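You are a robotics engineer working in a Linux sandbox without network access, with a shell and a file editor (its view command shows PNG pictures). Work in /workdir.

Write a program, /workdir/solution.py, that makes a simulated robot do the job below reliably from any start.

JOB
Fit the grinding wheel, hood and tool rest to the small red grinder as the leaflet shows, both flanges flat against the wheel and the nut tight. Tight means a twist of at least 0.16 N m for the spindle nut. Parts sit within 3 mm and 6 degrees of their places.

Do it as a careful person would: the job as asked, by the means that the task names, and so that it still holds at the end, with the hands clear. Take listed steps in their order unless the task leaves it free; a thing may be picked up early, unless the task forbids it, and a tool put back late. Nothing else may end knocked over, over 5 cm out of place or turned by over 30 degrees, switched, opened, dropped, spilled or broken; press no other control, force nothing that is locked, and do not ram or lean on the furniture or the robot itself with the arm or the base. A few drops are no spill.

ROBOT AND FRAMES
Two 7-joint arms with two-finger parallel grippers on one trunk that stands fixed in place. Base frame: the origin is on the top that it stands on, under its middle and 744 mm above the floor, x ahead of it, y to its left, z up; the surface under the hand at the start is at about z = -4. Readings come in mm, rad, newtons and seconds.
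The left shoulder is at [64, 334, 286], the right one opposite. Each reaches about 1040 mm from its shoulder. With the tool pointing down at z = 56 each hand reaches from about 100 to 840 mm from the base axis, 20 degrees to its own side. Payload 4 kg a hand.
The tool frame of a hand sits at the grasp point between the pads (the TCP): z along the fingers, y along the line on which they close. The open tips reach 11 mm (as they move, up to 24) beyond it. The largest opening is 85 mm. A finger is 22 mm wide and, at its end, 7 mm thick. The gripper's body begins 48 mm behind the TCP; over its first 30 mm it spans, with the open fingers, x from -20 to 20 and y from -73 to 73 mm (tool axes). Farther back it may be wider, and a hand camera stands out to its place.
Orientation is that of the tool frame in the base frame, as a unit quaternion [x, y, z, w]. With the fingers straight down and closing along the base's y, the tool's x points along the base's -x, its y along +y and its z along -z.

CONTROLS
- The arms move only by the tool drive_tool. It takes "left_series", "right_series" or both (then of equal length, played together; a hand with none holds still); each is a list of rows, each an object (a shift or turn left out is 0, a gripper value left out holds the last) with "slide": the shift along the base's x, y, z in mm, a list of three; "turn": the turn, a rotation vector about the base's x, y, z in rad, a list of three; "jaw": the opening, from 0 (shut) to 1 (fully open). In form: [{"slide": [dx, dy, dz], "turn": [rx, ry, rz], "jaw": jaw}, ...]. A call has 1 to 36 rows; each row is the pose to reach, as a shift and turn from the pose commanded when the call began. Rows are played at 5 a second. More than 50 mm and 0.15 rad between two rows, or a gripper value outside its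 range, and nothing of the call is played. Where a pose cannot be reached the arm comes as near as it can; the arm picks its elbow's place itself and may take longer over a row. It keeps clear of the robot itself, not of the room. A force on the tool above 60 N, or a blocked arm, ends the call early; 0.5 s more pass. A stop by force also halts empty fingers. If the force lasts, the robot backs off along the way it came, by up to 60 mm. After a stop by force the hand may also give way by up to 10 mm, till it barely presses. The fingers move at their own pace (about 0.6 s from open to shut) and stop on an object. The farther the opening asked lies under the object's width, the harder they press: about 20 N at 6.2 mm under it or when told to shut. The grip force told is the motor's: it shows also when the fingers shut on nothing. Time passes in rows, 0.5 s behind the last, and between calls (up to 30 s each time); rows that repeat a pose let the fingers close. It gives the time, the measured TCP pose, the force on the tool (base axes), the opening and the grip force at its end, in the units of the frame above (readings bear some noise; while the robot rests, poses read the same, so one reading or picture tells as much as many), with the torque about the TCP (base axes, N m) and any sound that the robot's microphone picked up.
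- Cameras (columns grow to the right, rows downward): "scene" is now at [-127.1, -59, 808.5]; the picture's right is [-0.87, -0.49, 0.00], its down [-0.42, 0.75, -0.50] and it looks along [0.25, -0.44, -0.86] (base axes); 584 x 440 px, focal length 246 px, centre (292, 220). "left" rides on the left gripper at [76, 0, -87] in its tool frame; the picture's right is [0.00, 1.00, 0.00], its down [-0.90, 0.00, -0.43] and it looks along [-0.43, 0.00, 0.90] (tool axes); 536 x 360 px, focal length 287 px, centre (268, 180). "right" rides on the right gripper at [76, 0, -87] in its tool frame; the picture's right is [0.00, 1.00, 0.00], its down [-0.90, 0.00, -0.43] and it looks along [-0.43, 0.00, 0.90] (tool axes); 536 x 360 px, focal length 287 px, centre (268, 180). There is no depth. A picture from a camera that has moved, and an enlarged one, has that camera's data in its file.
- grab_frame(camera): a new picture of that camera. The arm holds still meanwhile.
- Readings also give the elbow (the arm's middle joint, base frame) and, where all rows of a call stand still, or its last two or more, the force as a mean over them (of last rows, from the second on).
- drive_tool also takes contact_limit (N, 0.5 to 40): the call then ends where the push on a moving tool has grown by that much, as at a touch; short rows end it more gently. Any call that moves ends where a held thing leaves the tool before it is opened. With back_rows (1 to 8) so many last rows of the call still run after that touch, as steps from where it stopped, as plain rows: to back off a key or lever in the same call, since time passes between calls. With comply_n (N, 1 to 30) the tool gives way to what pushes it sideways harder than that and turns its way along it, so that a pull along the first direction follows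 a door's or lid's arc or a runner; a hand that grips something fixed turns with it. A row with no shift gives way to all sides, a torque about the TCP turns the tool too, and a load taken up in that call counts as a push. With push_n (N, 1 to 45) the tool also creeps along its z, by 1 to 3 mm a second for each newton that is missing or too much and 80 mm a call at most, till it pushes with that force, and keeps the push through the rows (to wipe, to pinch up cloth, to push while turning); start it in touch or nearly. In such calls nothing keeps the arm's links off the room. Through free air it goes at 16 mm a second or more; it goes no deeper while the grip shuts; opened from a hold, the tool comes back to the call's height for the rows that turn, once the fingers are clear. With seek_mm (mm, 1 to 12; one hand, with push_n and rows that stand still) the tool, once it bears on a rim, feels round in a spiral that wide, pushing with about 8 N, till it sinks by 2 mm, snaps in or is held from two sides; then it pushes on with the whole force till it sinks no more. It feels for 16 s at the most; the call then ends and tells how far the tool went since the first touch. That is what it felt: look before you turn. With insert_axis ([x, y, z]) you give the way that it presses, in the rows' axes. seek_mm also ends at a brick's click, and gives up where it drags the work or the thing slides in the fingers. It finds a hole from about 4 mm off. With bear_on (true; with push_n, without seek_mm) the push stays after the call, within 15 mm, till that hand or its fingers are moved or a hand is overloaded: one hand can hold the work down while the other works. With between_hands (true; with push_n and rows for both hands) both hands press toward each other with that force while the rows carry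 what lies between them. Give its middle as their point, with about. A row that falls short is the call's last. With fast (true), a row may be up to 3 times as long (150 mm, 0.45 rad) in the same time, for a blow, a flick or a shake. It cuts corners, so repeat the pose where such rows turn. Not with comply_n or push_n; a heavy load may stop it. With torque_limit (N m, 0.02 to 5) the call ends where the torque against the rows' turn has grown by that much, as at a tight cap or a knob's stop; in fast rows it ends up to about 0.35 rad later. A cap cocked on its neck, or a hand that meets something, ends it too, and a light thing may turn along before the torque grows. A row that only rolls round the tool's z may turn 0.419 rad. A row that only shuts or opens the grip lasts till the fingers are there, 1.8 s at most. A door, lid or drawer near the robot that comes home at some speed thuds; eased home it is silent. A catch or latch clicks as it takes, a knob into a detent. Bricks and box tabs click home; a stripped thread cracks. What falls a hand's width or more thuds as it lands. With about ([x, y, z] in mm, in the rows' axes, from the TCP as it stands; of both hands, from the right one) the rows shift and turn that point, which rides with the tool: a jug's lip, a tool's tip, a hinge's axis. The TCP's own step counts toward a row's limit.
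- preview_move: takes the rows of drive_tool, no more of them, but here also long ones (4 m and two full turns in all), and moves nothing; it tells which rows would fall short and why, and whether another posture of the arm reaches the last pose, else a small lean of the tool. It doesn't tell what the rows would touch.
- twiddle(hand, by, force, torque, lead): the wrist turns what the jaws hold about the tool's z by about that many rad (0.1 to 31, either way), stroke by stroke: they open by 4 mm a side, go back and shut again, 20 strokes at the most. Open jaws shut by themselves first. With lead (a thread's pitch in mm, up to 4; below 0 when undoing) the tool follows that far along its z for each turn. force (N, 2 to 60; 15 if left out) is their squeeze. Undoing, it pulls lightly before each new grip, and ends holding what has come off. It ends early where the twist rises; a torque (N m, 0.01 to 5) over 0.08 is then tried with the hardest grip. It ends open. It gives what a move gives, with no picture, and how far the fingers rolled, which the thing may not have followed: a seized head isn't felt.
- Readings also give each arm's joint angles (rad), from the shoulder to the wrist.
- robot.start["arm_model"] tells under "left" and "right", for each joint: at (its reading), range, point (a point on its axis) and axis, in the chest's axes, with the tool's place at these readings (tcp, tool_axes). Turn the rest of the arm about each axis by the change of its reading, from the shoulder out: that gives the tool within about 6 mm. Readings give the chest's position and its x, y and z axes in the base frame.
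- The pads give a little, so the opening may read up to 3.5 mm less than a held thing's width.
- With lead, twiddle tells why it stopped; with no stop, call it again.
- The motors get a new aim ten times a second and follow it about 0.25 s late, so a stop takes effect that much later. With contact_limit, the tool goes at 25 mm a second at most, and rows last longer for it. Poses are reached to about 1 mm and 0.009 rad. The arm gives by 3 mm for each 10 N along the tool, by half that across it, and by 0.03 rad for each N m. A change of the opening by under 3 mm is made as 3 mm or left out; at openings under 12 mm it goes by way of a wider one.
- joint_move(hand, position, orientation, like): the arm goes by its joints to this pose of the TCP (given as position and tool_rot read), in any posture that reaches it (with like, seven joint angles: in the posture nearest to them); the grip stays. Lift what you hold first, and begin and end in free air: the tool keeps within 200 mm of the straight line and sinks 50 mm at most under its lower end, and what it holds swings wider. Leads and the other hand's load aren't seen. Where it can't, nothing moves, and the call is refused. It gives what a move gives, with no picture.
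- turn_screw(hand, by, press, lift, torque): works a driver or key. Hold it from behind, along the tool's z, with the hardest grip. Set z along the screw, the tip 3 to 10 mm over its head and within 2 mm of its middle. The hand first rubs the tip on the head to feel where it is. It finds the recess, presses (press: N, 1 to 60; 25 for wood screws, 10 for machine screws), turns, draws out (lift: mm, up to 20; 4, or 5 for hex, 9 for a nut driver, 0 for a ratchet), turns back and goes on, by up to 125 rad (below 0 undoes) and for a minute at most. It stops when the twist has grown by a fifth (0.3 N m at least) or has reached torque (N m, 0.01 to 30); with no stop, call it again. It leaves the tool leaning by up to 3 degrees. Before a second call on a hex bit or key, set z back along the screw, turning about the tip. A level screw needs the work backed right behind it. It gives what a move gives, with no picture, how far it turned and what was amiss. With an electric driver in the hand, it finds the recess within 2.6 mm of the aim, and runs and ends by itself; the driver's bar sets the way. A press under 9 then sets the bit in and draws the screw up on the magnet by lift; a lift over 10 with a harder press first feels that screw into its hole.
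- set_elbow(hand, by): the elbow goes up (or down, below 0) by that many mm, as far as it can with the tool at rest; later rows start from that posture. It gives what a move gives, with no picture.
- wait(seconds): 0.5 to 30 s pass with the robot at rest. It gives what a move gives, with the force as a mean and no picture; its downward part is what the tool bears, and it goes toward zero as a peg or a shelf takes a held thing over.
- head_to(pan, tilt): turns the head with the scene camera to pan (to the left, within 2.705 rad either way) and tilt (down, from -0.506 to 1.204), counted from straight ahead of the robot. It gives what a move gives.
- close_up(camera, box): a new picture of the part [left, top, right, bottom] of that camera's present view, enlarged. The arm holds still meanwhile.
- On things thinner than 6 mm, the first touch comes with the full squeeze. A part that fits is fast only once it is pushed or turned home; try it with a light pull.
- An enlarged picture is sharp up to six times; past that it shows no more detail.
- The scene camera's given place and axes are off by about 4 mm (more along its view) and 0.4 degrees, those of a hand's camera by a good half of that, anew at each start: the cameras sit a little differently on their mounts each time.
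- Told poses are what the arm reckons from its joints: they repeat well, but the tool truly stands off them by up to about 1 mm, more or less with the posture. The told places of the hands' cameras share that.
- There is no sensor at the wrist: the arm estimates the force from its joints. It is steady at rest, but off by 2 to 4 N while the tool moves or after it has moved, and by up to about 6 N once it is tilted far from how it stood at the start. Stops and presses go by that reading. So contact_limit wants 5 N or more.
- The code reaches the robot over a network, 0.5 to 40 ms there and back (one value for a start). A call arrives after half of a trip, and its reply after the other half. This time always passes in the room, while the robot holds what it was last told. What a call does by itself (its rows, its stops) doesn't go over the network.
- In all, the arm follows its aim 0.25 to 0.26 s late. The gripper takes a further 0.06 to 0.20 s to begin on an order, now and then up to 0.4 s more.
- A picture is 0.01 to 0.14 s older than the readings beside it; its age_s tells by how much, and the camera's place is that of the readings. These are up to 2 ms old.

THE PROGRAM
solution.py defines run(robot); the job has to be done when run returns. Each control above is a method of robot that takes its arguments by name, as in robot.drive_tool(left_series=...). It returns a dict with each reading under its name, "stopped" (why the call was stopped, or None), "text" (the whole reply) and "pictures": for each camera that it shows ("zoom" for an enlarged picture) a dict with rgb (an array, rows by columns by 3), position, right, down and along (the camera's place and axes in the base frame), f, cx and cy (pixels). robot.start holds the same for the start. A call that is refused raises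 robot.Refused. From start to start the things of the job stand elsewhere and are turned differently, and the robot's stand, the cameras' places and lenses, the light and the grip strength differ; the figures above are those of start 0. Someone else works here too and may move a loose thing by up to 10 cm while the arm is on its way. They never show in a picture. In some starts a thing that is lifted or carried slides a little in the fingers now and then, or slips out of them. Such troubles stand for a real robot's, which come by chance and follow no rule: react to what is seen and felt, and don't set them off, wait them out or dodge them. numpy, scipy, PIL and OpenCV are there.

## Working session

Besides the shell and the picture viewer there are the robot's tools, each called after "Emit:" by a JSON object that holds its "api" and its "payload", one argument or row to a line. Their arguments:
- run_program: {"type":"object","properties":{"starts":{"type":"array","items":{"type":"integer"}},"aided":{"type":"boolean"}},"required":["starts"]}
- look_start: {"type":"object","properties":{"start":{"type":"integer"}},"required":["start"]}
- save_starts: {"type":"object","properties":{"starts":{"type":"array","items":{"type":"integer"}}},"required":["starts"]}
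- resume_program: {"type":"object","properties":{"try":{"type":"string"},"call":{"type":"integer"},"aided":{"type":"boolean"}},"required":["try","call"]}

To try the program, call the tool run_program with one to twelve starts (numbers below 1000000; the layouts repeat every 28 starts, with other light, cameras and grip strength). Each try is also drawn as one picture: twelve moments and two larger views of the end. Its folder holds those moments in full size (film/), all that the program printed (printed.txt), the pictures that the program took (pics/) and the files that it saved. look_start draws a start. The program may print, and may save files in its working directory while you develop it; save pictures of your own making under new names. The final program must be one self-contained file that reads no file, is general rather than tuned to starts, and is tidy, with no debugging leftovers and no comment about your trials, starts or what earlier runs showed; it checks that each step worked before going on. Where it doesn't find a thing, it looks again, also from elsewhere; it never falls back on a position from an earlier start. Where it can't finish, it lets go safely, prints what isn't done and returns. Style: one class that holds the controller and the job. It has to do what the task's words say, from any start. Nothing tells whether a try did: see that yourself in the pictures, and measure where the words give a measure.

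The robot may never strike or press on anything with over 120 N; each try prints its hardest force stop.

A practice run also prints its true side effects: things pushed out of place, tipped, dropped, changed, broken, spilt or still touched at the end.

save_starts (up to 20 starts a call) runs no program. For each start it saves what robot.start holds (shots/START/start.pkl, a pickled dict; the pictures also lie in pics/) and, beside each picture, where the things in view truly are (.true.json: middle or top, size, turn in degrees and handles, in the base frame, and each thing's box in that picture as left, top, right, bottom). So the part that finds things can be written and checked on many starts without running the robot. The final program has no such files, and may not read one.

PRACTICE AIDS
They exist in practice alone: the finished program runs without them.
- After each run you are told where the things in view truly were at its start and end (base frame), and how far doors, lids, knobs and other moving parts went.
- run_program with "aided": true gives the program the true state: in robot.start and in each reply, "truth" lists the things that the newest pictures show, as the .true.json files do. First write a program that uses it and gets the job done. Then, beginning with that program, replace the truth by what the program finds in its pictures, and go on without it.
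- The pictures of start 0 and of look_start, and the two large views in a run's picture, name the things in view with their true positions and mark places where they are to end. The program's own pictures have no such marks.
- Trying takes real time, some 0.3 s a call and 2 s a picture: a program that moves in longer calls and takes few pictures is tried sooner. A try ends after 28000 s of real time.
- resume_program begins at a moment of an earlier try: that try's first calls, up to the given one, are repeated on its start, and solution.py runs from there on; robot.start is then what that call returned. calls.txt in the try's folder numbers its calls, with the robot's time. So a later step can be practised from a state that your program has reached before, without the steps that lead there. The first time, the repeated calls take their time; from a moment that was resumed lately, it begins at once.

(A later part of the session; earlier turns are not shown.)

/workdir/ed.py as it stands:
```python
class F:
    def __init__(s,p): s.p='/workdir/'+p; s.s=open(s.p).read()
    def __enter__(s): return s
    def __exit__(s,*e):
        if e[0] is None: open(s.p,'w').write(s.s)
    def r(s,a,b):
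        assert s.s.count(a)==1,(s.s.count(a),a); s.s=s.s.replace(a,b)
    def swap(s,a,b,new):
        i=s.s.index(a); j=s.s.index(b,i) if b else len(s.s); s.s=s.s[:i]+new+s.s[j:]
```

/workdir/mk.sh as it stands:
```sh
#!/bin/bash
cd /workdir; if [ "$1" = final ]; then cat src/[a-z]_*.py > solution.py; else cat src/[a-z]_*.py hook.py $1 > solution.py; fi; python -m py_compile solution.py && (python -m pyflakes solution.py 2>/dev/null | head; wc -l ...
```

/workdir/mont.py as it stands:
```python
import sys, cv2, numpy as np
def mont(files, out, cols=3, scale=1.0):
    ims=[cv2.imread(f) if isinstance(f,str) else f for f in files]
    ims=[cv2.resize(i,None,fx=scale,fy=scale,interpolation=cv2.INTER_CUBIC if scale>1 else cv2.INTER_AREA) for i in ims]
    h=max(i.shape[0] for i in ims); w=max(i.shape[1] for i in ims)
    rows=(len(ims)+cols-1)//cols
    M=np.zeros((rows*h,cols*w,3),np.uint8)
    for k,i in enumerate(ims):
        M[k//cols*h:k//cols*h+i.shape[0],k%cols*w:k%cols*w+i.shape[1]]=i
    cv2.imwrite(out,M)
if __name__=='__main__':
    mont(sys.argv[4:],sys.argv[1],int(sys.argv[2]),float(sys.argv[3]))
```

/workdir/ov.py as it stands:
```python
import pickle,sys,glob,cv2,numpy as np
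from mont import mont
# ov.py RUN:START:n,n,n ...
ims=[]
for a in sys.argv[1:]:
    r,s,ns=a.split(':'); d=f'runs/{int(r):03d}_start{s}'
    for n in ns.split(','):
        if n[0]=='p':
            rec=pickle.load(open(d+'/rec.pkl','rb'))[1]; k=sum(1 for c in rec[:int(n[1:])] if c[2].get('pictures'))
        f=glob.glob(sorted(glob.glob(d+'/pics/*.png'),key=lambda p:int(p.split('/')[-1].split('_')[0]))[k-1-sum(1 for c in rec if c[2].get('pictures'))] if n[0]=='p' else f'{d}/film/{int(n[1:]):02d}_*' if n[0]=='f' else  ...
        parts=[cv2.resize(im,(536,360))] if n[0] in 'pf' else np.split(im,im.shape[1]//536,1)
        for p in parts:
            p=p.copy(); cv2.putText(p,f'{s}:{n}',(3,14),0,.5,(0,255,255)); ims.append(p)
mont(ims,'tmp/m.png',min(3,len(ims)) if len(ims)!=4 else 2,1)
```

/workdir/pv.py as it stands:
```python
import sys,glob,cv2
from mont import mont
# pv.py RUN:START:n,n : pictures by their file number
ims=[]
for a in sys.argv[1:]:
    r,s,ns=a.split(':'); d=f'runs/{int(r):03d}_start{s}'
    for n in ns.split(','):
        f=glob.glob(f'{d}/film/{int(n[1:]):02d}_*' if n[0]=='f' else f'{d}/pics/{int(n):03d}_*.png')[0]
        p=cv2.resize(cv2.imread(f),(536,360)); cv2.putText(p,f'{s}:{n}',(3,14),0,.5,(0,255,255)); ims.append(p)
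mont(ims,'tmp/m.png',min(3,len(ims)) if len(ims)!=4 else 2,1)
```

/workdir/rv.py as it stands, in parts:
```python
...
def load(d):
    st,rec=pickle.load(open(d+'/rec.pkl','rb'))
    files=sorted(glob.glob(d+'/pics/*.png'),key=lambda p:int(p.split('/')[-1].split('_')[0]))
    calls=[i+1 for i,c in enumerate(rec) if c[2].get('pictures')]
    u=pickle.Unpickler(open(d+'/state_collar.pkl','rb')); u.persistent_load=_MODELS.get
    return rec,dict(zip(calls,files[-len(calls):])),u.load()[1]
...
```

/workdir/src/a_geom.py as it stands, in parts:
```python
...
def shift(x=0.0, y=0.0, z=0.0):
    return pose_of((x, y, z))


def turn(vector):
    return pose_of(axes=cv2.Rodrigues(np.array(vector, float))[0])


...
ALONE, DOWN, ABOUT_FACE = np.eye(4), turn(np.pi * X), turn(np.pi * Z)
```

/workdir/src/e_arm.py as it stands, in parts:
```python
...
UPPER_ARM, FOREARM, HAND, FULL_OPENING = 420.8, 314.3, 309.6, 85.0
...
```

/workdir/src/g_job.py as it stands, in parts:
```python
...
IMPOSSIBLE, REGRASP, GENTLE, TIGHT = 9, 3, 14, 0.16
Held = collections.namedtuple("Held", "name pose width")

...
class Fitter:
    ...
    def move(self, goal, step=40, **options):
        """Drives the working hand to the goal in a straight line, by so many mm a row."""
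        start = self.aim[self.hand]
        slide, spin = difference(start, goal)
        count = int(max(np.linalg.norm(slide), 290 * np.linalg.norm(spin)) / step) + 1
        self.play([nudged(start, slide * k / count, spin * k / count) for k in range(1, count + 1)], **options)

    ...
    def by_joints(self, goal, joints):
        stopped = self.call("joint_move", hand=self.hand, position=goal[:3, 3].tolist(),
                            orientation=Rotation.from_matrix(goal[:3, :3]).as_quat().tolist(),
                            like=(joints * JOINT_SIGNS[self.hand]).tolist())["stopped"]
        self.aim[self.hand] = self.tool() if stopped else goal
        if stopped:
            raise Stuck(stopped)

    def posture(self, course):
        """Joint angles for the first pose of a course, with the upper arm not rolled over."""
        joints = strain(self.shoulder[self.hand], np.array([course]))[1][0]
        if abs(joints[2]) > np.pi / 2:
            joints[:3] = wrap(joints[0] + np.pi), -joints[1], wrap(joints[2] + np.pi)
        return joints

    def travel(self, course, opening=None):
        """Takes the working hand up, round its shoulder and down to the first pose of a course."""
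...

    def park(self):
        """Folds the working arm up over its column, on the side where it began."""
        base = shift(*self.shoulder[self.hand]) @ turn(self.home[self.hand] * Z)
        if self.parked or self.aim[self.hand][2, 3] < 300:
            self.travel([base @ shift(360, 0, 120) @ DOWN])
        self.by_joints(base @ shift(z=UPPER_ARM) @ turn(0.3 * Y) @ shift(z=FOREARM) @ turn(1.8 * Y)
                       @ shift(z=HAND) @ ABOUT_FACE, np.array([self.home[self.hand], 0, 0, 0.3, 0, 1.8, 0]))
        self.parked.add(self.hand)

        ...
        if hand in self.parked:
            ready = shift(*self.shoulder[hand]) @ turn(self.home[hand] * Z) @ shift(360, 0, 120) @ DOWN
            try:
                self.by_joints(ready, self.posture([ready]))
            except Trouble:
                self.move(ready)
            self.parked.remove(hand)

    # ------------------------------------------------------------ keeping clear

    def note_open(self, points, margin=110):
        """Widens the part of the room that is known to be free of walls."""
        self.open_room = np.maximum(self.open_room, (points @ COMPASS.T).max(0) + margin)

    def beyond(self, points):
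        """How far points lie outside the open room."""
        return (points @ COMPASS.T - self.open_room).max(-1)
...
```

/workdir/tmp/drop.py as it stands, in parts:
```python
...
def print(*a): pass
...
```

```bash
cd /workdir && cat runs/039_start70/log.txt | cut -c1-220; cat runs/039_start70/calls.txt; python - <<'E'
import pickle,glob,numpy as np
np.set_printoptions(suppress=True,precision=2,linewidth=200)
for d in ['runs/039_start70']+glob.glob('runs/03*_start42')+glob.glob('runs/03*_start14'):
    st,rec=pickle.load(open(d+'/rec.pkl','rb'))
    print(d)
    for h in('left','right'): print(' ',h,st[h+'_position'],st[h+'_joint angles'],st[h+'_elbow'],st['arm_model'][h]['point'][0])
    for c,k,R in rec[:12]:
        if c=='joint_move': print('  jm',k['hand'],np.array(k['position']),np.array(k['like']),R[k['hand']+'_joint angles'],R['time_s'])
E
grep -l "found no way" runs/0[23]*/log.txt; grep -B3 -A3 "found no way" runs/039_start69/log.txt | cut -c1-200
```

```text
   4     2 !! call joint_move was refused: it found no way there; nothing moved 
   7     6 cpu 0
1 1.1 s drive_tool
2 1.2 s close_up
3 2.5 s drive_tool
4 2.5 s grab_frame
5 3.4 s drive_tool
6 4.1 s drive_tool
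7 5.7 s drive_tool
runs/039_start70
  left [457.1, -51.9, 363.6] [0.677, 0.614, -0.208, 0.831, 0.119, 1.703, 2.309] [251.9, 183.0, 630.0] [60.0, 330.0, -128.3]
  right [388.6, -543.9, 392.4] [-0.077, 0.199, 0.648, 1.395, -0.12, 1.587, -2.429] [146.0, -343.0, 697.1] [60.0, -330.0, -128.3]
runs/034_start42
  left [458.6, -32.8, 384.1] [0.712, 0.578, -0.056, 0.817, 0.031, 1.747, 2.388] [236.9, 183.9, 637.9] [60.0, 330.0, -128.3]
  right [379.2, -472.2, 430.9] [0.073, 0.084, 0.56, 1.386, -0.044, 1.682, -2.662] [99.0, -334.0, 704.9] [60.0, -330.0, -128.3]
  jm right [ 389.18 -476.29  850.56] [-0.42  0.   -0.    0.3  -0.    1.8  -0.  ] [0.065, -0.016, 0.449, 0.316, 0.037, 1.796, -0.005] 11.2
  jm left [326.4   87.56 850.56] [0.74 0.   0.   0.3  0.   1.8  0.  ] [0.768, 0.005, 0.031, 0.29, 0.0, 1.808, 0.0] 21.6
runs/033_start42
  left [458.6, -32.8, 384.1] [0.712, 0.578, -0.056, 0.817, 0.031, 1.747, 2.388] [236.9, 183.9, 637.9] [60.0, 330.0, -128.3]
  right [379.2, -472.2, 430.9] [0.073, 0.084, 0.56, 1.386, -0.044, 1.682, -2.662] [99.0, -334.0, 704.9] [60.0, -330.0, -128.3]
  jm right [ 389.18 -476.29  850.56] [-0.42  0.   -0.    0.3  -0.    1.8  -0.  ] [0.065, -0.016, 0.449, 0.316, 0.037, 1.796, -0.005] 11.2
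  jm left [326.4   87.56 850.56] [0.74 0.   0.   0.3  0.   1.8  0.  ] [0.768, 0.005, 0.031, 0.29, 0.0, 1.808, 0.0] 21.6
runs/020_start4/log.txt
runs/030_start21/log.txt
runs/032_start36/log.txt
runs/033_start35/log.txt
runs/033_start37/log.txt
runs/038_start117/log.txt
runs/039_start69/log.txt
runs/039_start70/log.txt
 234   346 OFF outer flange 1.3 0.020 [ 1.3 -0.4  0.2]
 234   346 note outer flange [248.5 121.9  90.8] y-83.9 t0.0 k0.972 ERR [-0.2  1.5 -0.2] true [249.0, 118.0, 91.0] yaw 7.0 tilt 90
 234   346 PLAN nut left final w33 c0.0 tips [ 0.  0. -8.] z [ 0. -0. -1.] x [1. 0. 0.] tilts 0 9
 236   350 !! call joint_move was refused: it found no way there; nothing moved 
 242   356   travel left [215.2 -81.4 356.2] tilt 0.36 [ 1.4 -0.1 -2.4  1.7 -0.3  1.1  0.7] plan [-1.1  0.1 -0.   1.7 -0.2  1.1  0.5]
 243   356   search 1.7s ['0.56', '0.37', '0.32', '0.32', '0.29']
 243   356   fit 60 spot_rack share 0.67 392 [ 215.2 -122.5   -6.3] y-78.7 t0.0 k0.972 f286 
--
 283   403   fit 73 second_look_nut share 0.72 293 [252.3 -99.   10.5] y-164.7 t89.8 k0.972 f964 min 0.88 ERR [0.3 0.  0.5] true [252.0, -99.0, 10.0] yaw -30.0 tilt 0
 283   403 note nut [252.3 -99.   10.5] y-164.7 t89.8 k0.972 ERR [0.3 0.  0.5] true [252.0, -99.0, 10.0] yaw -30.0 tilt 0
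 283   403 PLAN nut left final w33 c0.3 tips [ 2.9  0.  -7.4] z [-0.4 -0.  -0.9] x [ 0.9  0.  -0.4] tilts 67 24
 285   409 !! call joint_move was refused: it found no way there; nothing moved 
 291   425   jm left arrive [ 216.9 -118.4  241.8] [-1.4  0.5  0.   1.4  0.3  1.4 -2.1] [-1.4  0.5 -0.   1.4  0.3  1.4 -2.1]
 292   426   travel left [ 216.9 -118.4  241.8] tilt 0.36 [-1.4  0.5 -0.   1.4  0.3  1.4 -2.1] plan [-1.4  0.5 -0.   1.4  0.3  1.4 -2.1]
 293   426   search 1.6s ['0.82', '0.81', '0.81', '0.81', '0.81']
```

```bash
cd /workdir && python - <<'E'
from ed import F
with F('src/g_job.py') as f:
    f.swap('    def park(self):','    # ------------------------------------------------------------ keeping clear','''    def fold(self, goal, joints):
        """Goes through free air by the joints, or in a straight line where the robot finds no such way."""
        try:
            self.by_joints(goal, joints)
        except Stuck:
            self.move(goal)

    def park(self):
        """Folds the working arm up over its column, on the side where it began."""
        base = shift(*self.shoulder[self.hand]) @ turn(self.home[self.hand] * Z)
        if self.parked or self.aim[self.hand][2, 3] < 300:
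            self.travel([base @ READY])
        self.fold(base @ shift(z=UPPER_ARM) @ turn(0.3 * Y) @ shift(z=FOREARM) @ turn(1.8 * Y)
                  @ shift(z=HAND) @ ABOUT_FACE, np.array([self.home[self.hand], 0, 0, 0.3, 0, 1.8, 0]))
        self.parked.add(self.hand)

    def use(self, hand):
        """Makes this hand the working one, with the other out of the way."""
        if hand != self.hand and self.hand not in self.parked:
            self.park()
        self.hand = hand
        if hand in self.parked:
            ready = shift(*self.shoulder[hand]) @ turn(self.home[hand] * Z) @ READY
            self.fold(ready, self.posture([ready]))
            self.parked.remove(hand)

''')
    f.r('''Held = collections''','''READY = shift(360, 0, 120) @ DOWN
Held = collections''')
E
./mk.sh; python - <<'E'
import pickle,glob,numpy as np
Z=[];n=0;W=[]
for d in glob.glob('/workdir/runs/03[3-9]*/rec.pkl'):
    st,rec=pickle.load(open(d,'rb')); Z+=[st['left_position'][2],st['right_position'][2]]
    n+=sum(c=='joint_move' for c,k,R in rec)
    W+=[(R['stopped'],d[14:26]) for c,k,R in rec if R.get('stopped') and not any(x in k for x in('contact_limit','seek_mm'))]
print(np.percentile(Z,[0,1,5,50,100]),n,len(Z)); 
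for w in W: print(w)
E
```

```text
1825 solution.py
[296.7  296.7  301.59 365.85 430.9 ] 277 100
('stopped in row 8 (left hand): the held thing left the tool; the commanded pose is now the measured one', '033_start36/')
('stopped in row 4 (right hand): the held thing left the tool; the commanded pose is now the measured one', '033_start36/')
('stopped in row 5 (left hand): the held thing left the tool; the commanded pose is now the measured one', '033_start36/')
('stopped in row 26 (left hand): the held thing left the tool; the commanded pose is now the measured one', '033_start36/')
('stopped in row 3 (left hand): the arm was blocked (forearm on something outside); the commanded pose is now the measured one', '033_start36/')
('stopped in row 5 (left hand): the arm was blocked (forearm on something outside); the commanded pose is now the measured one', '033_start36/')
('stopped in row 5 (left hand): the held thing left the tool; the commanded pose is now the measured one', '035_start54/')
('stopped in row 5 (left hand): the held thing left the tool; the commanded pose is now the measured one', '035_start54/')
('stopped in row 18 (left hand): the held thing left the tool; the commanded pose is now the measured one', '039_start69/')
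('stopped in row 6 (right hand): the held thing left the tool; the commanded pose is now the measured one', '035_start57/')
('stopped in row 5 (left hand): the held thing left the tool; the commanded pose is now the measured one', '038_start121')
('stopped in row 22 (left hand): the held thing left the tool; the commanded pose is now the measured one', '038_start121')
('stopped in row 9 (right hand): the held thing left the tool; the commanded pose is now the measured one', '038_start121')
('stopped in row 5 (right hand): the held thing left the tool; the commanded pose is now the measured one', '038_start121')
('stopped in row 1 (left hand): the force on the tool passed its limit at 60 N (the readings are from after the stop); the commanded pose is now the measured one', '034_start45/')
('stopped in row 5 (left hand): the held thing left the tool; the commanded pose is now the measured one', '034_start45/')
('stopped in row 36 (left hand): the held thing left the tool; the commanded pose is now the measured one', '034_start45/')
('stopped in row 1 (left hand): the held thing left the tool; the commanded pose is now the measured one', '033_start37/')
('stopped in row 1 (right hand): the held thing left the tool; the commanded pose is now the measured one', '035_start52/')
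('stopped in row 3 (right hand): the held thing left the tool; the commanded pose is now the measured one', '035_start52/')
('stopped in row 11 (left hand): the held thing left the tool; the commanded pose is now the measured one', '035_start52/')
('stopped in row 5 (right hand): the held thing left the tool; the commanded pose is now the measured one', '033_start38/')
('stopped in row 20 (right hand): the held thing left the tool; the commanded pose is now the measured one', '033_start38/')
('stopped in row 4 (right hand): the held thing left the tool; the commanded pose is now the measured one', '033_start38/')
('stopped in row 5 (right hand): the held thing left the tool; the commanded pose is now the measured one', '033_start38/')
('stopped in row 1 (right hand): the held thing left the tool; the commanded pose is now the measured one', '033_start28/')
('stopped in row 5 (right hand): the held thing left the tool; the commanded pose is now the measured one', '033_start28/')
('stopped in row 4 (right hand): the held thing left the tool; the commanded pose is now the measured one', '034_start37/')
('stopped in row 24 (left hand): the held thing left the tool; the commanded pose is now the measured one', '034_start37/')
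('stopped in row 36 (right hand): the held thing left the tool; the commanded pose is now the measured one', '035_start51/')
('stopped in row 23 (right hand): the held thing left the tool; the commanded pose is now the measured one', '035_start51/')
('stopped in row 7 (right hand): the held thing left the tool; the commanded pose is now the measured one', '035_start51/')
('stopped in row 5 (right hand): the held thing left the tool; the commanded pose is now the measured one', '035_start61/')
('stopped in row 14 (right hand): the held thing left the tool; the commanded pose is now the measured one', '035_start53/')
('stopped in row 4 (left hand): the held thing left the tool; the commanded pose is now the measured one', '033_start42/')
('stopped in row 34 (right hand): the held thing left the tool; the commanded pose is now the measured one', '033_start42/')
('stopped in row 11 (right hand): the held thing left the tool; the commanded pose is now the measured one', '033_start42/')
('stopped in row 11 (left hand): the held thing left the tool; the commanded pose is now the measured one', '039_start72/')
('stopped in row 8 (left hand): the held thing left the tool; the commanded pose is now the measured one', '039_start73/')
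```

Emit:
{"api": "run_program", "payload": {
  "starts": [70,74,75,76,77,78,79,80,81,82,83,84],
  "aided": true
}}

```text
start 70: the program ran to its end; ended at 831 s after 519 calls; force stops 0; side effects: none; picture: runs/040_start70/film.png
truly, at the start (base frame, mm): spacer collar middle [248.0, -303.0, 20.0], turned 15.0 degrees; wheel flange middle [259.0, -344.0, 32.0], turned -165.0 degrees; reducing bush middle [271.0, -389.0, 18.0], turned 15.0 degrees; grinding wheel middle [311.0, -533.0, 71.0], turned 15.0 degrees; wheel flange middle [285.0, -440.0, 32.0], turned 15.0 degrees; tool rest middle [342.0, 131.0, 28.0], turned 16.0 degrees; wheel hood middle [120.0, 192.0, 70.0], turned -67.0 degrees; spindle nut middle [296.0, -480.0, 25.0], turned 15.0 degrees; leaflet middle [510.0, -137.0, 139.0], turned -82.0 degrees; wheel rack middle [281.0, -423.0, 15.0], turned -75.0 degrees
truly, at the end (base frame, mm): spacer collar middle [212.0, -155.0, 98.0], turned 1.0 degrees; wheel flange middle [213.0, -167.0, 98.0], turned -179.0 degrees; grinding wheel middle [213.0, -180.0, 97.0], turned 1.0 degrees; tool rest middle [132.0, -182.0, 73.0], turned -89.0 degrees; wheel hood middle [234.0, -179.0, 105.0], turned -89.0 degrees; spindle nut middle [213.0, -204.0, 98.0], turned 1.0 degrees; leaflet middle [510.0, -137.0, 139.0], turned -82.0 degrees; wheel rack middle [281.0, -422.0, 15.0], turned -75.0 degrees; peg holder middle [198.0, 166.0, 16.0], turned -67.0 degrees

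start 74: the program ran to its end; ended at 870 s after 608 calls; force stops 0; side effects: none; picture: runs/040_start74/film.png
truly, at the start (base frame, mm): spacer collar middle [209.0, 54.0, 18.0], turned 3.0 degrees; wheel flange middle [211.0, 13.0, 30.0], turned -177.0 degrees; grinding wheel middle [222.0, -178.0, 67.0], turned 3.0 degrees; wheel flange middle [217.0, -84.0, 30.0], turned 3.0 degrees; tool rest middle [328.0, 469.0, 26.0], turned -129.0 degrees; wheel hood middle [132.0, 542.0, 67.0], turned -104.0 degrees; spindle nut middle [219.0, -125.0, 23.0], turned 3.0 degrees; leaflet middle [493.0, 175.0, 131.0], turned -97.0 degrees; burnt clutch shoe middle [367.0, 656.0, 8.0], turned -87.0 degrees; burnt clutch shoe middle [373.0, 730.0, 14.0], turned -4.0 degrees; wheel rack middle [216.0, -67.0, 13.0], turned -87.0 degrees; relined clutch shoe middle [223.0, 664.0, 7.0], turned -98.0 degrees; peg holder middle [177.0, 476.0, 14.0], turned -104.0 degrees
truly, at the end (base frame, mm): spacer collar middle [230.0, 150.0, 94.0], turned -4.0 degrees; grinding wheel middle [228.0, 126.0, 93.0], turned 176.0 degrees; wheel flange middle [227.0, 113.0, 94.0], turned -4.0 degrees; tool rest middle [149.0, 131.0, 70.0], turned -94.0 degrees; wheel hood middle [248.0, 125.0, 101.0], turned -94.0 degrees; spindle nut middle [226.0, 102.0, 95.0], turned -4.0 degrees; leaflet middle [493.0, 175.0, 131.0], turned -97.0 degrees; wheel rack middle [216.0, -66.0, 13.0], turned -87.0 degrees
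the collar has slipped
the collar has slipped
the wheel has slipped
the hood has slipped

start 75: the program ran to its end; ended at 708 s after 464 calls; force stops 0; side effects: none; picture: runs/040_start75/film.png
truly, at the start (base frame, mm): spacer collar middle [172.0, -552.0, 12.0], turned 7.0 degrees; wheel flange middle [177.0, -592.0, 23.0], turned -173.0 degrees; reducing bush middle [182.0, -637.0, 10.0], turned 7.0 degrees; grinding wheel middle [198.0, -777.0, 60.0], turned 7.0 degrees; wheel flange middle [188.0, -686.0, 23.0], turned 7.0 degrees; tool rest middle [215.0, -265.0, 29.0], turned -79.0 degrees; wheel hood middle [145.0, -230.0, 59.0], turned -67.0 degrees; spindle nut middle [192.0, -725.0, 17.0], turned 7.0 degrees; burnt clutch shoe middle [395.0, -14.0, 1.0], turned -79.0 degrees; burnt clutch shoe middle [391.0, 61.0, 1.0], turned -86.0 degrees; relined clutch shoe middle [387.0, 134.0, 1.0], turned -99.0 degrees; leaflet middle [575.0, 309.0, 128.0], turned -86.0 degrees; wheel rack middle [186.0, -669.0, 7.0], turned -83.0 degrees; knurled nut middle [392.0, 207.0, -2.0], turned -86.0 degrees; relined clutch shoe middle [252.0, -24.0, 1.0], turned -90.0 degrees; relined clutch shoe middle [246.0, 50.0, 1.0], turned -81.0 degrees
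truly, at the end (base frame, mm): spacer collar middle [324.0, -531.0, 86.0], turned 4.0 degrees; wheel flange middle [324.0, -542.0, 86.0], turned -177.0 degrees; grinding wheel middle [325.0, -555.0, 85.0], turned 3.0 degrees; tool rest middle [249.0, -560.0, 62.0], turned -86.0 degrees; wheel hood middle [345.0, -554.0, 92.0], turned -86.0 degrees; spindle nut middle [327.0, -578.0, 86.0], turned 4.0 degrees; leaflet middle [583.0, -544.0, 128.0], turned -89.0 degrees; wheel rack middle [186.0, -669.0, 7.0], turned -83.0 degrees; peg holder middle [219.0, -255.0, 8.0], turned -67.0 degrees

start 76: the program ran to its end; ended at 721 s after 484 calls; force stops 0; side effects: none; picture: runs/040_start76/film.png
truly, at the start (base frame, mm): spacer collar middle [555.0, -459.0, 14.0], turned 46.0 degrees; wheel flange middle [584.0, -488.0, 26.0], turned -134.0 degrees; reducing bush middle [616.0, -519.0, 12.0], turned 46.0 degrees; grinding wheel middle [719.0, -619.0, 62.0], turned 46.0 degrees; wheel flange middle [652.0, -554.0, 26.0], turned 46.0 degrees; tool rest middle [369.0, -161.0, 22.0], turned -83.0 degrees; wheel hood middle [129.0, -163.0, 62.0], turned -35.0 degrees; spindle nut middle [681.0, -583.0, 19.0], turned 46.0 degrees; burnt clutch shoe middle [252.0, 70.0, 3.0], turned -45.0 degrees; peg holder middle [205.0, -145.0, 10.0], turned -35.0 degrees; relined clutch shoe middle [140.0, -21.0, 3.0], turned -56.0 degrees; burnt clutch shoe middle [207.0, 128.0, 10.0], turned 38.0 degrees; relined clutch shoe middle [93.0, 38.0, 3.0], turned -47.0 degrees
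truly, at the end (base frame, mm): spacer collar middle [488.0, -397.0, 89.0], turned 38.0 degrees; wheel flange middle [495.0, -406.0, 89.0], turned -142.0 degrees; reducing bush middle [503.0, -416.0, 88.0], turned 38.0 degrees; grinding wheel middle [503.0, -416.0, 88.0], turned 38.0 degrees; wheel flange middle [511.0, -426.0, 89.0], turned 38.0 degrees; tool rest middle [442.0, -464.0, 65.0], turned -52.0 degrees; wheel hood middle [519.0, -404.0, 95.0], turned -52.0 degrees; spindle nut middle [518.0, -435.0, 89.0], turned -142.0 degrees; wheel rack middle [641.0, -542.0, 9.0], turned -44.0 degrees; leaflet middle [771.0, -284.0, 118.0], turned -39.0 degrees

start 77: the program ran to its end; ended at 844 s after 558 calls; force stops 0; side effects: none; picture: runs/040_start77/film.png
truly, at the start (base frame, mm): spacer collar middle [125.0, 1.0, 12.0], turned 27.0 degrees; wheel flange middle [144.0, -36.0, 24.0], turned -153.0 degrees; reducing bush middle [165.0, -77.0, 10.0], turned 27.0 degrees; grinding wheel middle [231.0, -207.0, 61.0], turned 27.0 degrees; wheel flange middle [188.0, -123.0, 24.0], turned 27.0 degrees; tool rest middle [368.0, 430.0, 20.0], turned -74.0 degrees; wheel hood middle [160.0, 532.0, 61.0], turned -71.0 degrees; spindle nut middle [207.0, -160.0, 17.0], turned 27.0 degrees; leaflet middle [604.0, 111.0, 130.0], turned -96.0 degrees; peg holder middle [234.0, 501.0, 8.0], turned -71.0 degrees; relined clutch shoe middle [281.0, 668.0, 1.0], turned -96.0 degrees; burnt clutch shoe middle [425.0, 660.0, 1.0], turned 95.0 degrees; relined clutch shoe middle [284.0, 743.0, 1.0], turned -87.0 degrees; burnt clutch shoe middle [429.0, 738.0, 1.0], turned -92.0 degrees; wheel rack middle [180.0, -108.0, 7.0], turned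 -63.0 degrees
truly, at the end (base frame, mm): spacer collar middle [299.0, 154.0, 88.0], turned -2.0 degrees; grinding wheel middle [298.0, 129.0, 88.0], turned -2.0 degrees; wheel flange middle [297.0, 116.0, 88.0], turned -2.0 degrees; tool rest middle [218.0, 133.0, 64.0], turned -92.0 degrees; wheel hood middle [318.0, 128.0, 95.0], turned -92.0 degrees; spindle nut middle [297.0, 105.0, 89.0], turned 178.0 degrees; wheel rack middle [180.0, -108.0, 7.0], turned -63.0 degrees; leaflet middle [604.0, 111.0, 130.0], turned -96.0 degrees
the fingers do not get round the hood

start 78: the program ran to its end; ended at 752 s after 481 calls; force stops 0; side effects: none; picture: runs/040_start78/film.png
truly, at the start (base frame, mm): wheel flange middle [215.0, -732.0, 26.0], turned 147.0 degrees; grinding wheel middle [114.0, -885.0, 62.0], turned -33.0 degrees; wheel flange middle [163.0, -810.0, 26.0], turned -33.0 degrees; tool rest middle [200.0, -303.0, 22.0], turned 101.0 degrees; wheel hood middle [336.0, -220.0, 62.0], turned -70.0 degrees; spindle nut middle [142.0, -843.0, 20.0], turned -33.0 degrees; leaflet middle [437.0, -608.0, 126.0], turned -95.0 degrees; burnt clutch shoe middle [379.0, -70.0, 5.0], turned -87.0 degrees; burnt clutch shoe middle [385.0, 5.0, 5.0], turned -94.0 degrees; relined clutch shoe middle [235.0, -61.0, 4.0], turned -98.0 degrees; relined clutch shoe middle [391.0, 78.0, 4.0], turned -107.0 degrees; relined clutch shoe middle [240.0, 14.0, 4.0], turned -89.0 degrees; peg holder middle [407.0, -249.0, 11.0], turned -70.0 degrees
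truly, at the end (base frame, mm): spacer collar middle [238.0, -572.0, 88.0], turned -4.0 degrees; grinding wheel middle [237.0, -595.0, 87.0], turned -4.0 degrees; tool rest middle [161.0, -590.0, 64.0], turned -94.0 degrees; wheel hood middle [256.0, -596.0, 94.0], turned -94.0 degrees; spindle nut middle [235.0, -618.0, 88.0], turned 176.0 degrees; leaflet middle [481.0, -585.0, 126.0], turned -99.0 degrees; wheel rack middle [172.0, -796.0, 10.0], turned -123.0 degrees

start 79: the program ran to its end; ended at 943 s after 606 calls; force stops 0; side effects: none; picture: runs/040_start79/film.png
truly, at the start (base frame, mm): spacer collar middle [269.0, -480.0, 14.0], turned 0.0 degrees; wheel flange middle [268.0, -520.0, 26.0], turned 180.0 degrees; reducing bush middle [268.0, -565.0, 13.0], turned 0.0 degrees; grinding wheel middle [267.0, -708.0, 63.0], turned 0.0 degrees; wheel flange middle [268.0, -615.0, 26.0], turned 0.0 degrees; tool rest middle [218.0, -100.0, 32.0], turned 49.0 degrees; wheel hood middle [145.0, -42.0, 62.0], turned -86.0 degrees; spindle nut middle [268.0, -655.0, 20.0], turned 0.0 degrees; peg holder middle [206.0, -90.0, 10.0], turned -86.0 degrees; burnt clutch shoe middle [420.0, 104.0, 5.0], turned -89.0 degrees; wheel rack middle [268.0, -599.0, 10.0], turned -90.0 degrees; relined clutch shoe middle [276.0, 118.0, 4.0], turned -100.0 degrees; leaflet middle [528.0, -344.0, 130.0], turned -85.0 degrees
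truly, at the end (base frame, mm): spacer collar middle [264.0, -395.0, 89.0], turned -6.0 degrees; wheel flange middle [263.0, -406.0, 89.0], turned 174.0 degrees; reducing bush middle [262.0, -418.0, 89.0], turned -6.0 degrees; grinding wheel middle [262.0, -418.0, 88.0], turned -6.0 degrees; wheel flange middle [261.0, -431.0, 89.0], turned -6.0 degrees; tool rest middle [185.0, -411.0, 65.0], turned -96.0 degrees; wheel hood middle [281.0, -420.0, 96.0], turned -96.0 degrees; spindle nut middle [259.0, -442.0, 89.0], turned -6.0 degrees; leaflet middle [528.0, -344.0, 130.0], turned -85.0 degrees; wheel rack middle [268.0, -598.0, 10.0], turned -90.0 degrees; peg holder middle [206.0, -90.0, 10.0], turned -86.0 degrees
the nut has slipped
the nut has slipped
the nut has slipped

start 80: the program ran to its end; ended at 823 s after 503 calls; force stops 0; side effects: none; picture: runs/040_start80/film.png
truly, at the start (base frame, mm): wheel flange middle [139.0, -771.0, 31.0], turned 176.0 degrees; grinding wheel middle [124.0, -963.0, 68.0], turned -4.0 degrees; wheel flange middle [131.0, -868.0, 31.0], turned -4.0 degrees; tool rest middle [199.0, -263.0, 37.0], turned -128.0 degrees; wheel hood middle [137.0, -158.0, 68.0], turned -74.0 degrees; spindle nut middle [128.0, -909.0, 24.0], turned -4.0 degrees; leaflet middle [521.0, 234.0, 142.0], turned -93.0 degrees; burnt clutch shoe middle [307.0, -67.0, 8.0], turned -86.0 degrees; burnt clutch shoe middle [311.0, 8.0, 8.0], turned -93.0 degrees; relined clutch shoe middle [315.0, 82.0, 8.0], turned -106.0 degrees; knurled nut middle [328.0, 153.0, 5.0], turned -93.0 degrees; peg holder middle [209.0, -193.0, 15.0], turned -74.0 degrees; leaflet middle [418.0, -634.0, 142.0], turned -99.0 degrees
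truly, at the end (base frame, mm): spacer collar middle [177.0, -575.0, 95.0], turned -3.0 degrees; grinding wheel middle [176.0, -599.0, 94.0], turned 177.0 degrees; tool rest middle [97.0, -596.0, 71.0], turned -93.0 degrees; wheel hood middle [196.0, -600.0, 102.0], turned -93.0 degrees; spindle nut middle [175.0, -623.0, 95.0], turned -3.0 degrees; leaflet middle [418.0, -634.0, 142.0], turned -99.0 degrees; wheel rack middle [133.0, -851.0, 14.0], turned -94.0 degrees

start 81: the program ran to its end; ended at 700 s after 485 calls; force stops 0; side effects: none; picture: runs/040_start81/film.png
truly, at the start (base frame, mm): spacer collar middle [435.0, -714.0, 12.0], turned -18.0 degrees; wheel flange middle [422.0, -754.0, 24.0], turned 162.0 degrees; reducing bush middle [408.0, -800.0, 10.0], turned -18.0 degrees; grinding wheel middle [363.0, -942.0, 63.0], turned -18.0 degrees; wheel flange middle [392.0, -849.0, 24.0], turned -18.0 degrees; tool rest middle [359.0, -262.0, 20.0], turned -61.0 degrees; wheel hood middle [399.0, -150.0, 62.0], turned -93.0 degrees; spindle nut middle [380.0, -890.0, 17.0], turned -18.0 degrees; burnt clutch shoe middle [379.0, -33.0, 1.0], turned -77.0 degrees; peg holder middle [457.0, -208.0, 8.0], turned -93.0 degrees; burnt clutch shoe middle [371.0, 42.0, 1.0], turned -84.0 degrees; relined clutch shoe middle [364.0, 115.0, 1.0], turned -97.0 degrees; leaflet middle [544.0, 297.0, 133.0], turned -84.0 degrees; knurled nut middle [366.0, 188.0, -3.0], turned -84.0 degrees
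truly, at the end (base frame, mm): spacer collar middle [330.0, -557.0, 90.0], turned 6.0 degrees; wheel flange middle [331.0, -569.0, 90.0], turned -174.0 degrees; grinding wheel middle [332.0, -582.0, 89.0], turned -174.0 degrees; tool rest middle [251.0, -590.0, 65.0], turned -84.0 degrees; wheel hood middle [353.0, -580.0, 97.0], turned -84.0 degrees; spindle nut middle [335.0, -606.0, 90.0], turned 6.0 degrees; leaflet middle [610.0, -553.0, 133.0], turned -83.0 degrees; wheel rack middle [398.0, -833.0, 7.0], turned -108.0 degrees

start 82: the program ran to its end; ended at 674 s after 454 calls; force stops 0; side effects: none; picture: runs/040_start82/film.png
truly, at the start (base frame, mm): wheel flange middle [231.0, -32.0, 30.0], turned 175.0 degrees; grinding wheel middle [214.0, -219.0, 67.0], turned -5.0 degrees; wheel flange middle [223.0, -126.0, 30.0], turned -5.0 degrees; tool rest middle [261.0, 415.0, 26.0], turned 12.0 degrees; spindle nut middle [219.0, -167.0, 23.0], turned -5.0 degrees; leaflet middle [526.0, 50.0, 122.0], turned -87.0 degrees; wheel rack middle [224.0, -110.0, 13.0], turned -95.0 degrees; peg holder middle [249.0, 536.0, 14.0], turned -60.0 degrees; burnt clutch shoe middle [362.0, 670.0, 8.0], turned -86.0 degrees
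truly, at the end (base frame, mm): spacer collar middle [230.0, 164.0, 93.0], turned -3.0 degrees; grinding wheel middle [229.0, 141.0, 92.0], turned -3.0 degrees; wheel flange middle [228.0, 128.0, 93.0], turned -3.0 degrees; tool rest middle [151.0, 144.0, 69.0], turned -93.0 degrees; wheel hood middle [249.0, 139.0, 100.0], turned -93.0 degrees; spindle nut middle [228.0, 117.0, 93.0], turned 177.0 degrees; leaflet middle [526.0, 50.0, 122.0], turned -87.0 degrees; wheel rack middle [224.0, -110.0, 13.0], turned -95.0 degrees; peg holder middle [249.0, 536.0, 14.0], turned -60.0 degrees

start 83: the program ran to its end; ended at 924 s after 592 calls; force stops 0; side effects: none; picture: runs/040_start83/film.png
truly, at the start (base frame, mm): spacer collar middle [247.0, -565.0, 15.0], turned -22.0 degrees; wheel flange middle [232.0, -602.0, 27.0], turned 158.0 degrees; reducing bush middle [215.0, -644.0, 13.0], turned -22.0 degrees; grinding wheel middle [161.0, -776.0, 63.0], turned -22.0 degrees; wheel flange middle [196.0, -690.0, 27.0], turned -22.0 degrees; tool rest middle [214.0, -108.0, 10.0], turned 44.0 degrees; wheel hood middle [196.0, -41.0, 63.0], turned -70.0 degrees; spindle nut middle [180.0, -727.0, 20.0], turned -22.0 degrees; wheel rack middle [202.0, -675.0, 10.0], turned -112.0 degrees; burnt clutch shoe middle [365.0, 122.0, 4.0], turned -79.0 degrees; peg holder middle [269.0, -69.0, 11.0], turned -70.0 degrees; burnt clutch shoe middle [360.0, 197.0, 4.0], turned -86.0 degrees
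truly, at the end (base frame, mm): spacer collar middle [298.0, -397.0, 89.0], turned 4.0 degrees; wheel flange middle [299.0, -408.0, 89.0], turned -176.0 degrees; grinding wheel middle [299.0, -420.0, 89.0], turned 4.0 degrees; tool rest middle [222.0, -426.0, 65.0], turned -86.0 degrees; wheel hood middle [319.0, -418.0, 96.0], turned -86.0 degrees; spindle nut middle [301.0, -444.0, 90.0], turned 4.0 degrees; leaflet middle [541.0, -456.0, 121.0], turned -75.0 degrees; wheel rack middle [202.0, -674.0, 10.0], turned -112.0 degrees
the bush has slipped
the outer flange has slipped
the outer flange has slipped
the outer flange is not where it should be

start 84: the program ran to its end; ended at 1112 s after 665 calls; force stops 0; side effects: none; picture: runs/040_start84/film.png
truly, at the start (base frame, mm): wheel flange middle [112.0, -633.0, 28.0], turned 147.0 degrees; grinding wheel middle [9.0, -794.0, 66.0], turned -33.0 degrees; wheel flange middle [60.0, -714.0, 28.0], turned -33.0 degrees; tool rest middle [340.0, -304.0, 24.0], turned 15.0 degrees; wheel hood middle [125.0, -164.0, 65.0], turned -79.0 degrees; spindle nut middle [38.0, -749.0, 21.0], turned -33.0 degrees; leaflet middle [504.0, -497.0, 126.0], turned -100.0 degrees; burnt clutch shoe middle [369.0, 4.0, 6.0], turned -88.0 degrees; burnt clutch shoe middle [375.0, 79.0, 6.0], turned -95.0 degrees
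truly, at the end (base frame, mm): spacer collar middle [221.0, -499.0, 92.0], turned -5.0 degrees; grinding wheel middle [219.0, -524.0, 92.0], turned -5.0 degrees; tool rest middle [141.0, -517.0, 68.0], turned -95.0 degrees; wheel hood middle [240.0, -525.0, 99.0], turned -95.0 degrees; spindle nut middle [217.0, -548.0, 93.0], turned -5.0 degrees; leaflet middle [504.0, -497.0, 126.0], turned -100.0 degrees; wheel rack middle [69.0, -700.0, 11.0], turned -123.0 degrees; peg holder middle [194.0, -205.0, 12.0], turned -78.0 degrees
the tool rest is not where it should be
the tool rest is not where it should be
the tool rest has slipped
the tool rest has slipped
```

```bash
cd /workdir && grep -n "leaflet" runs/040_start78/log.txt | cut -c1-170; python - <<'E'
import pickle
st,rec=pickle.load(open('/workdir/runs/040_start78/rec.pkl','rb')); last=None
for i,(c,k,R) in enumerate(rec,1):
    for t in R.get('truth',[]):
        if t['name']=='leaflet' and t['centre'][1]<-200 and R.get('pictures'):
            if t['centre']!=last: print(i,t['centre'],t['yaw'],'prev seen',seen if last else 0)
            last=t['centre']; seen=i
E
grep -h "note leaflet" runs/039*/log.txt runs/040*/log.txt | grep ERR | awk '{print}' | sed 's/.*k\([0-9.]*\) ERR/\1/' | cut -c1-30 | tr '\n' ';'; echo; grep -B7 "get round the hood" runs/040_start77/log.txt | cut -c1-190; grep "tool rest" runs/040_start84/log.txt | grep -v "close_\|  fit" | cut -c1-190 | head -20
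```

```text
4:  12    22   fit 1 spot_leaflet share 0.84 120 [608.  228.9  -5.3] y-93.4 t0.0 k0.998 f280 
5:  13    22   fit 2 spot_leaflet share 0.83 120 [608.9 229.6  -4.9] y-93.9 t0.0 k0.999 f1188 
7:  15    26   fit 3 spot_leaflet share 0.66 97 [ 542.6 -631.8   -2.6] y-93.9 t0.0 k0.915 f280 
8:  16    26   fit 4 spot_leaflet share 0.70 97 [ 543.3 -632.    -2.3] y-93.8 t0.0 k0.916 f1093 
9:  16    26   fit 5 spot_leaflet share 0.51 120 [ 573.9 -499.2   -8.4] y-28.1 t0.0 k1.074 f280 
10:  17    26   fit 6 spot_leaflet share 0.32 120 [ 580.1 -503.6   -5.8] y-27.9 t0.0 k1.067 f908 
11:  17    26   fit 7 spot_leaflet share 0.33 120 [ 487.8 -533.2   -4.7] y-69.0 t0.0 k0.939 f280 
12:  18    26   fit 8 spot_leaflet share 0.24 120 [ 487.8 -531.6   -5.1] y-69.0 t0.0 k0.938 f906 
13:  18    26   fit 9 spot_leaflet share 0.30 120 [ 520.9 -453.1   -3.6] y-34.0 t0.0 k1.099 f280 
14:  19    26   fit 10 spot_leaflet share 0.15 120 [ 520.9 -451.5   -4.2] y-33.9 t0.0 k1.072 f808 
15:  19    26   fit 11 spot_leaflet share 0.25 120 [ 558.3 -462.    -7. ] y-36.0 t0.0 k1.076 f280 
16:  20    26   fit 12 spot_leaflet share 0.14 120 [ 557.7 -461.4   -7.4] y-35.7 t0.0 k1.062 f845 
17:  20    26 note leaflet 0 [608.9 229.6  -4.9] y-93.9 t0.0 k0.999 ERR [171.9 837.6   1.4] true [437.0, -608.0, 126.0] yaw -95.0 tilt 0
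18:  20    26 note leaflet 1 [ 543.3 -632.    -2.3] y-93.8 t0.0 k0.916 ERR [106.3 -24.   -7. ] true [437.0, -608.0, 126.0] yaw -95.0 tilt 0
2 [437.0, -608.0, 126.0] -95.0 prev seen 0
431 [481.0, -585.0, 126.0] -99.0 prev seen 427
0.977 [-1.4 -0.7  1.6] true [5;0.980 [-1.6  4.6  4.1] true [5;1.015 [ 8.9 -6.2 -2.8] true [5;0.981 [ 6.4 -0.5  4.4] true [5;0.983 [ 85.6 805.    3.7] true;0.937 [5.7 6.2 2.6] true [547.;0.939 [ 8.7 -6.  -2.6] true [4;0.929 [ 93.3 776.7  -0.9] true;1.034 [-6.9  4.2  3.8] true [5;1.035 [ 74.8 777.1   2.5] true;0.990 [ 9.6 -1.1 -3.8] true [4;0.971 [1.5 3.3 2.1] true [541.;1.014 [2.  1.6 3.3] true [541.;1.015 [4.4 4.2 3.8] true [465.;1.001 [ 3.5 -2.4 -0.4] true [6;1.000 [-33.6 832.7  -1.1] true;1.029 [ 6.6 -0.3  2.3] true [4;1.050 [-6.6  9.7 -4.8] true [5;1.056 [-20.9 813.7  -4.7] true;1.017 [ 1.8  1.1 -0.5] true [4;1.023 [-0.8 -8.5  3.8] true [5;1.030 [   3.2 -859.8    3.1] t;1.040 [-2.4  0.9  4. ] true [6;0.999 [171.9 837.6   1.4] true;0.916 [106.3 -24.   -7. ] true;1.021 [ 0.6 -6.8 -0. ] true [5;1.017 [125.5 729.6   1.2] true;1.091 [10.4  4.6 -2. ] true [5;1.076 [ 2.  -5.4  5.9] true [5;1.085 [  69.4 -859.4    4.6] t;0.936 [-5.7  0.5 -1.5] true [5;0.991 [ 99.  784.3   1. ] true;0.994 [  1.4 -14.    0.8] true;
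 480   703 note nut [297.4 105.9  88.7] y-92.4 t0.0 k0.974 ERR [ 0.4  0.9 -0.3] true [297.0, 105.0, 89.0] yaw 178.0 tilt 90
 480   703 PLAN hood left final w12 c0.4 tips [ 0.  86.3 -3.2] z [ 0. -0. -1.] x [0. 1. 0.] tilts 2 0
 483   709   travel left [214.4 550.5 203.9] tilt 0.04 [ 2.9 -0.2 -1.6  2.2 -0.3  0.9  1.1] plan [-0.3  0.2  1.5  2.2 -0.2  0.9  0.9]
 484   709   fit 76 sight_hood share 0.90 178 [138.6 525.1  49.9] y-70.9 t2.4 k0.974 f486 score 0.90
 484   709 sight hood [138.6 525.1  49.9] y-70.9 t2.4 k0.974 ERR [-0.4  0.4 -0.7] true [160.0, 532.0, 61.0] yaw -71.0 tilt 2
 486   710   fit 77 sight_hood share 0.88 104 [138.8 525.5  50.1] y-70.9 t2.6 k0.974 f430 score 0.88
 486   710 sight hood [138.8 525.5  50.1] y-70.9 t2.6 k0.974 ERR [-0.1  0.8 -0.5] true [160.0, 532.0, 61.0] yaw -71.0 tilt 2
 488   712 !! take the fingers do not get round the hood 
  73   124 note tool rest [ 338.8 -304.6   49.9] y15.5 t0.0 k0.968 ERR [-1.2 -0.6  2.5] true [340.0, -304.0, 24.0] yaw 15.0 tilt 0
 503   773 PLAN tool rest right final w31 c1.6 tips [ 19.8   0.  -21.8] z [-0.3 -0.  -1. ] x [ 1.   0.  -0.3] tilts 15 15
 507   778 sight tool rest [ 339.7 -304.    49.4] y15.3 t1.1 k0.968 ERR [-0.1 -0.5  2.1] true [340.0, -304.0, 24.0] yaw 15.0 tilt 0
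 509   779 !! sight the tool rest is not where it should be 
 527   804 note tool rest [ 377.5 -263.    -2. ] y-28.3 t166.5 k0.968 ERR [-0.7 -0.3 -0.3] true [381.0, -258.0, 21.0] yaw 152.0 tilt 168
 527   804 PLAN tool rest right REGRASP [ 314.9 -106.1   12.7] y-135.0 t77.3 k1.000 w12 c1.4 tips [  0.    0.8 -26.2] z [0.  0.5 0.9] x [-0.  -0.9  0.5] tilts 44 73
 531   836 sight tool rest [ 377.6 -263.7   -1.9] y-28.6 t166.6 k0.968 ERR [-0.7 -1.  -0.2] true [381.0, -258.0, 21.0] yaw 152.0 tilt 168
 533   837 sight tool rest [ 377.5 -264.1   -1.7] y-28.4 t167.8 k0.968 ERR [-1.  -1.8  0.1] true [381.0, -258.0, 21.0] yaw 152.0 tilt 168
 545   863 PLAN tool rest right final w46 c0.0 tips [ 0.  16.4 -8.3] z [-0.   1.  -0.3] x [-0.  -0.3 -1. ] tilts 3 75
 551   884 !! sight the tool rest is not where it should be 
 569   906 note tool rest [302.9 -93.5  12.1] y44.8 t75.1 k0.968 ERR [-0.  -0.5 -1.9] true [287.0, -77.0, 8.0] yaw 45.0 tilt 76
 569   906 PLAN tool rest right REGRASP [ 314.6 -111.    46.6] y45.0 t0.0 k1.000 w46 c0.4 tips [ -0.   -0.3 -16.4] z [-0.  -0.5 -0.9] x [-0.  -0.9  0.5] tilts 45 30
 573   942 sight tool rest [300.6 -90.9  12.3] y45.4 t73.9 k0.968 ERR [-2.4  1.8 -2.2] true [287.0, -77.0, 8.0] yaw 45.0 tilt 76
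 575   944 sight tool rest [300.9 -91.7  12.5] y43.3 t74.0 k0.968 ERR [-1.5  1.6 -1.9] true [287.0, -77.0, 8.0] yaw 45.0 tilt 76
 586   967 PLAN tool rest right final w46 c0.2 tips [ -0.   -2.8 -14.5] z [-0.  -0.3 -1. ] x [-0.  -1.   0.3] tilts 16 15
 590   970 sight tool rest [ 311.4 -110.6   46.2] y44.7 t0.8 k0.968 ERR [-0.5  0.1 -1.1] true [312.0, -111.0, 24.0] yaw 45.0 tilt 0
 592   972 sight tool rest [ 311.4 -110.6   46.7] y45.0 t0.9 k0.968 ERR [-0.4  0.1 -0.6] true [312.0, -111.0, 24.0] yaw 45.0 tilt 0
 598   982 !! travel the tool rest has slipped 
 599   983 !! travel the tool rest has slipped 
 617  1006 note tool rest [ 404.7 -220.9   13.1] y59.3 t75.6 k0.968 ERR [-1.8  0.7 -0.7] true [387.0, -210.0, 8.0] yaw 59.0 tilt 76
```

```bash
cd /workdir && ls runs/040_start78/pics | grep png | head -32 | tr '\n' ' '; python ov.py 40:78:3,4 && cp tmp/m.png tmp/m1.png && python pv.py 40:78:f0,$(ls runs/040_start78/pics | grep "right.png" | sed -n 3,6p | cut -c1-3 | paste -sd,),f2 && python -c "
import cv2,numpy as np; a=cv2.imread('tmp/m1.png'); b=cv2.imread('tmp/m.png'); a=np.pad(a,((0,0),(0,b.shape[1]-a.shape[1]),(0,0))); cv2.imwrite('tmp/m.png',np.vstack([a,b]))"
```

```text
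000_left.png 000_right.png 000_scene.png 002_zoom.png 004_right.png 008_zoom.png 010_left.png 014_scene.png 015_zoom.png 017_scene.png 018_zoom.png 019_zoom.png 020_zoom.png 021_zoom.png 022_zoom.png 029_right.png 030_zoom.png 031_zoom.png 036_right.png 037_zoom.png 041_right.png 042_zoom.png 047_right.png 048_zoom.png 061_right.png 062_zoom.png 068_right.png 069_zoom.png 074_right.png 075_zoom.png 077_zoom.png 078_zoom.png 
```

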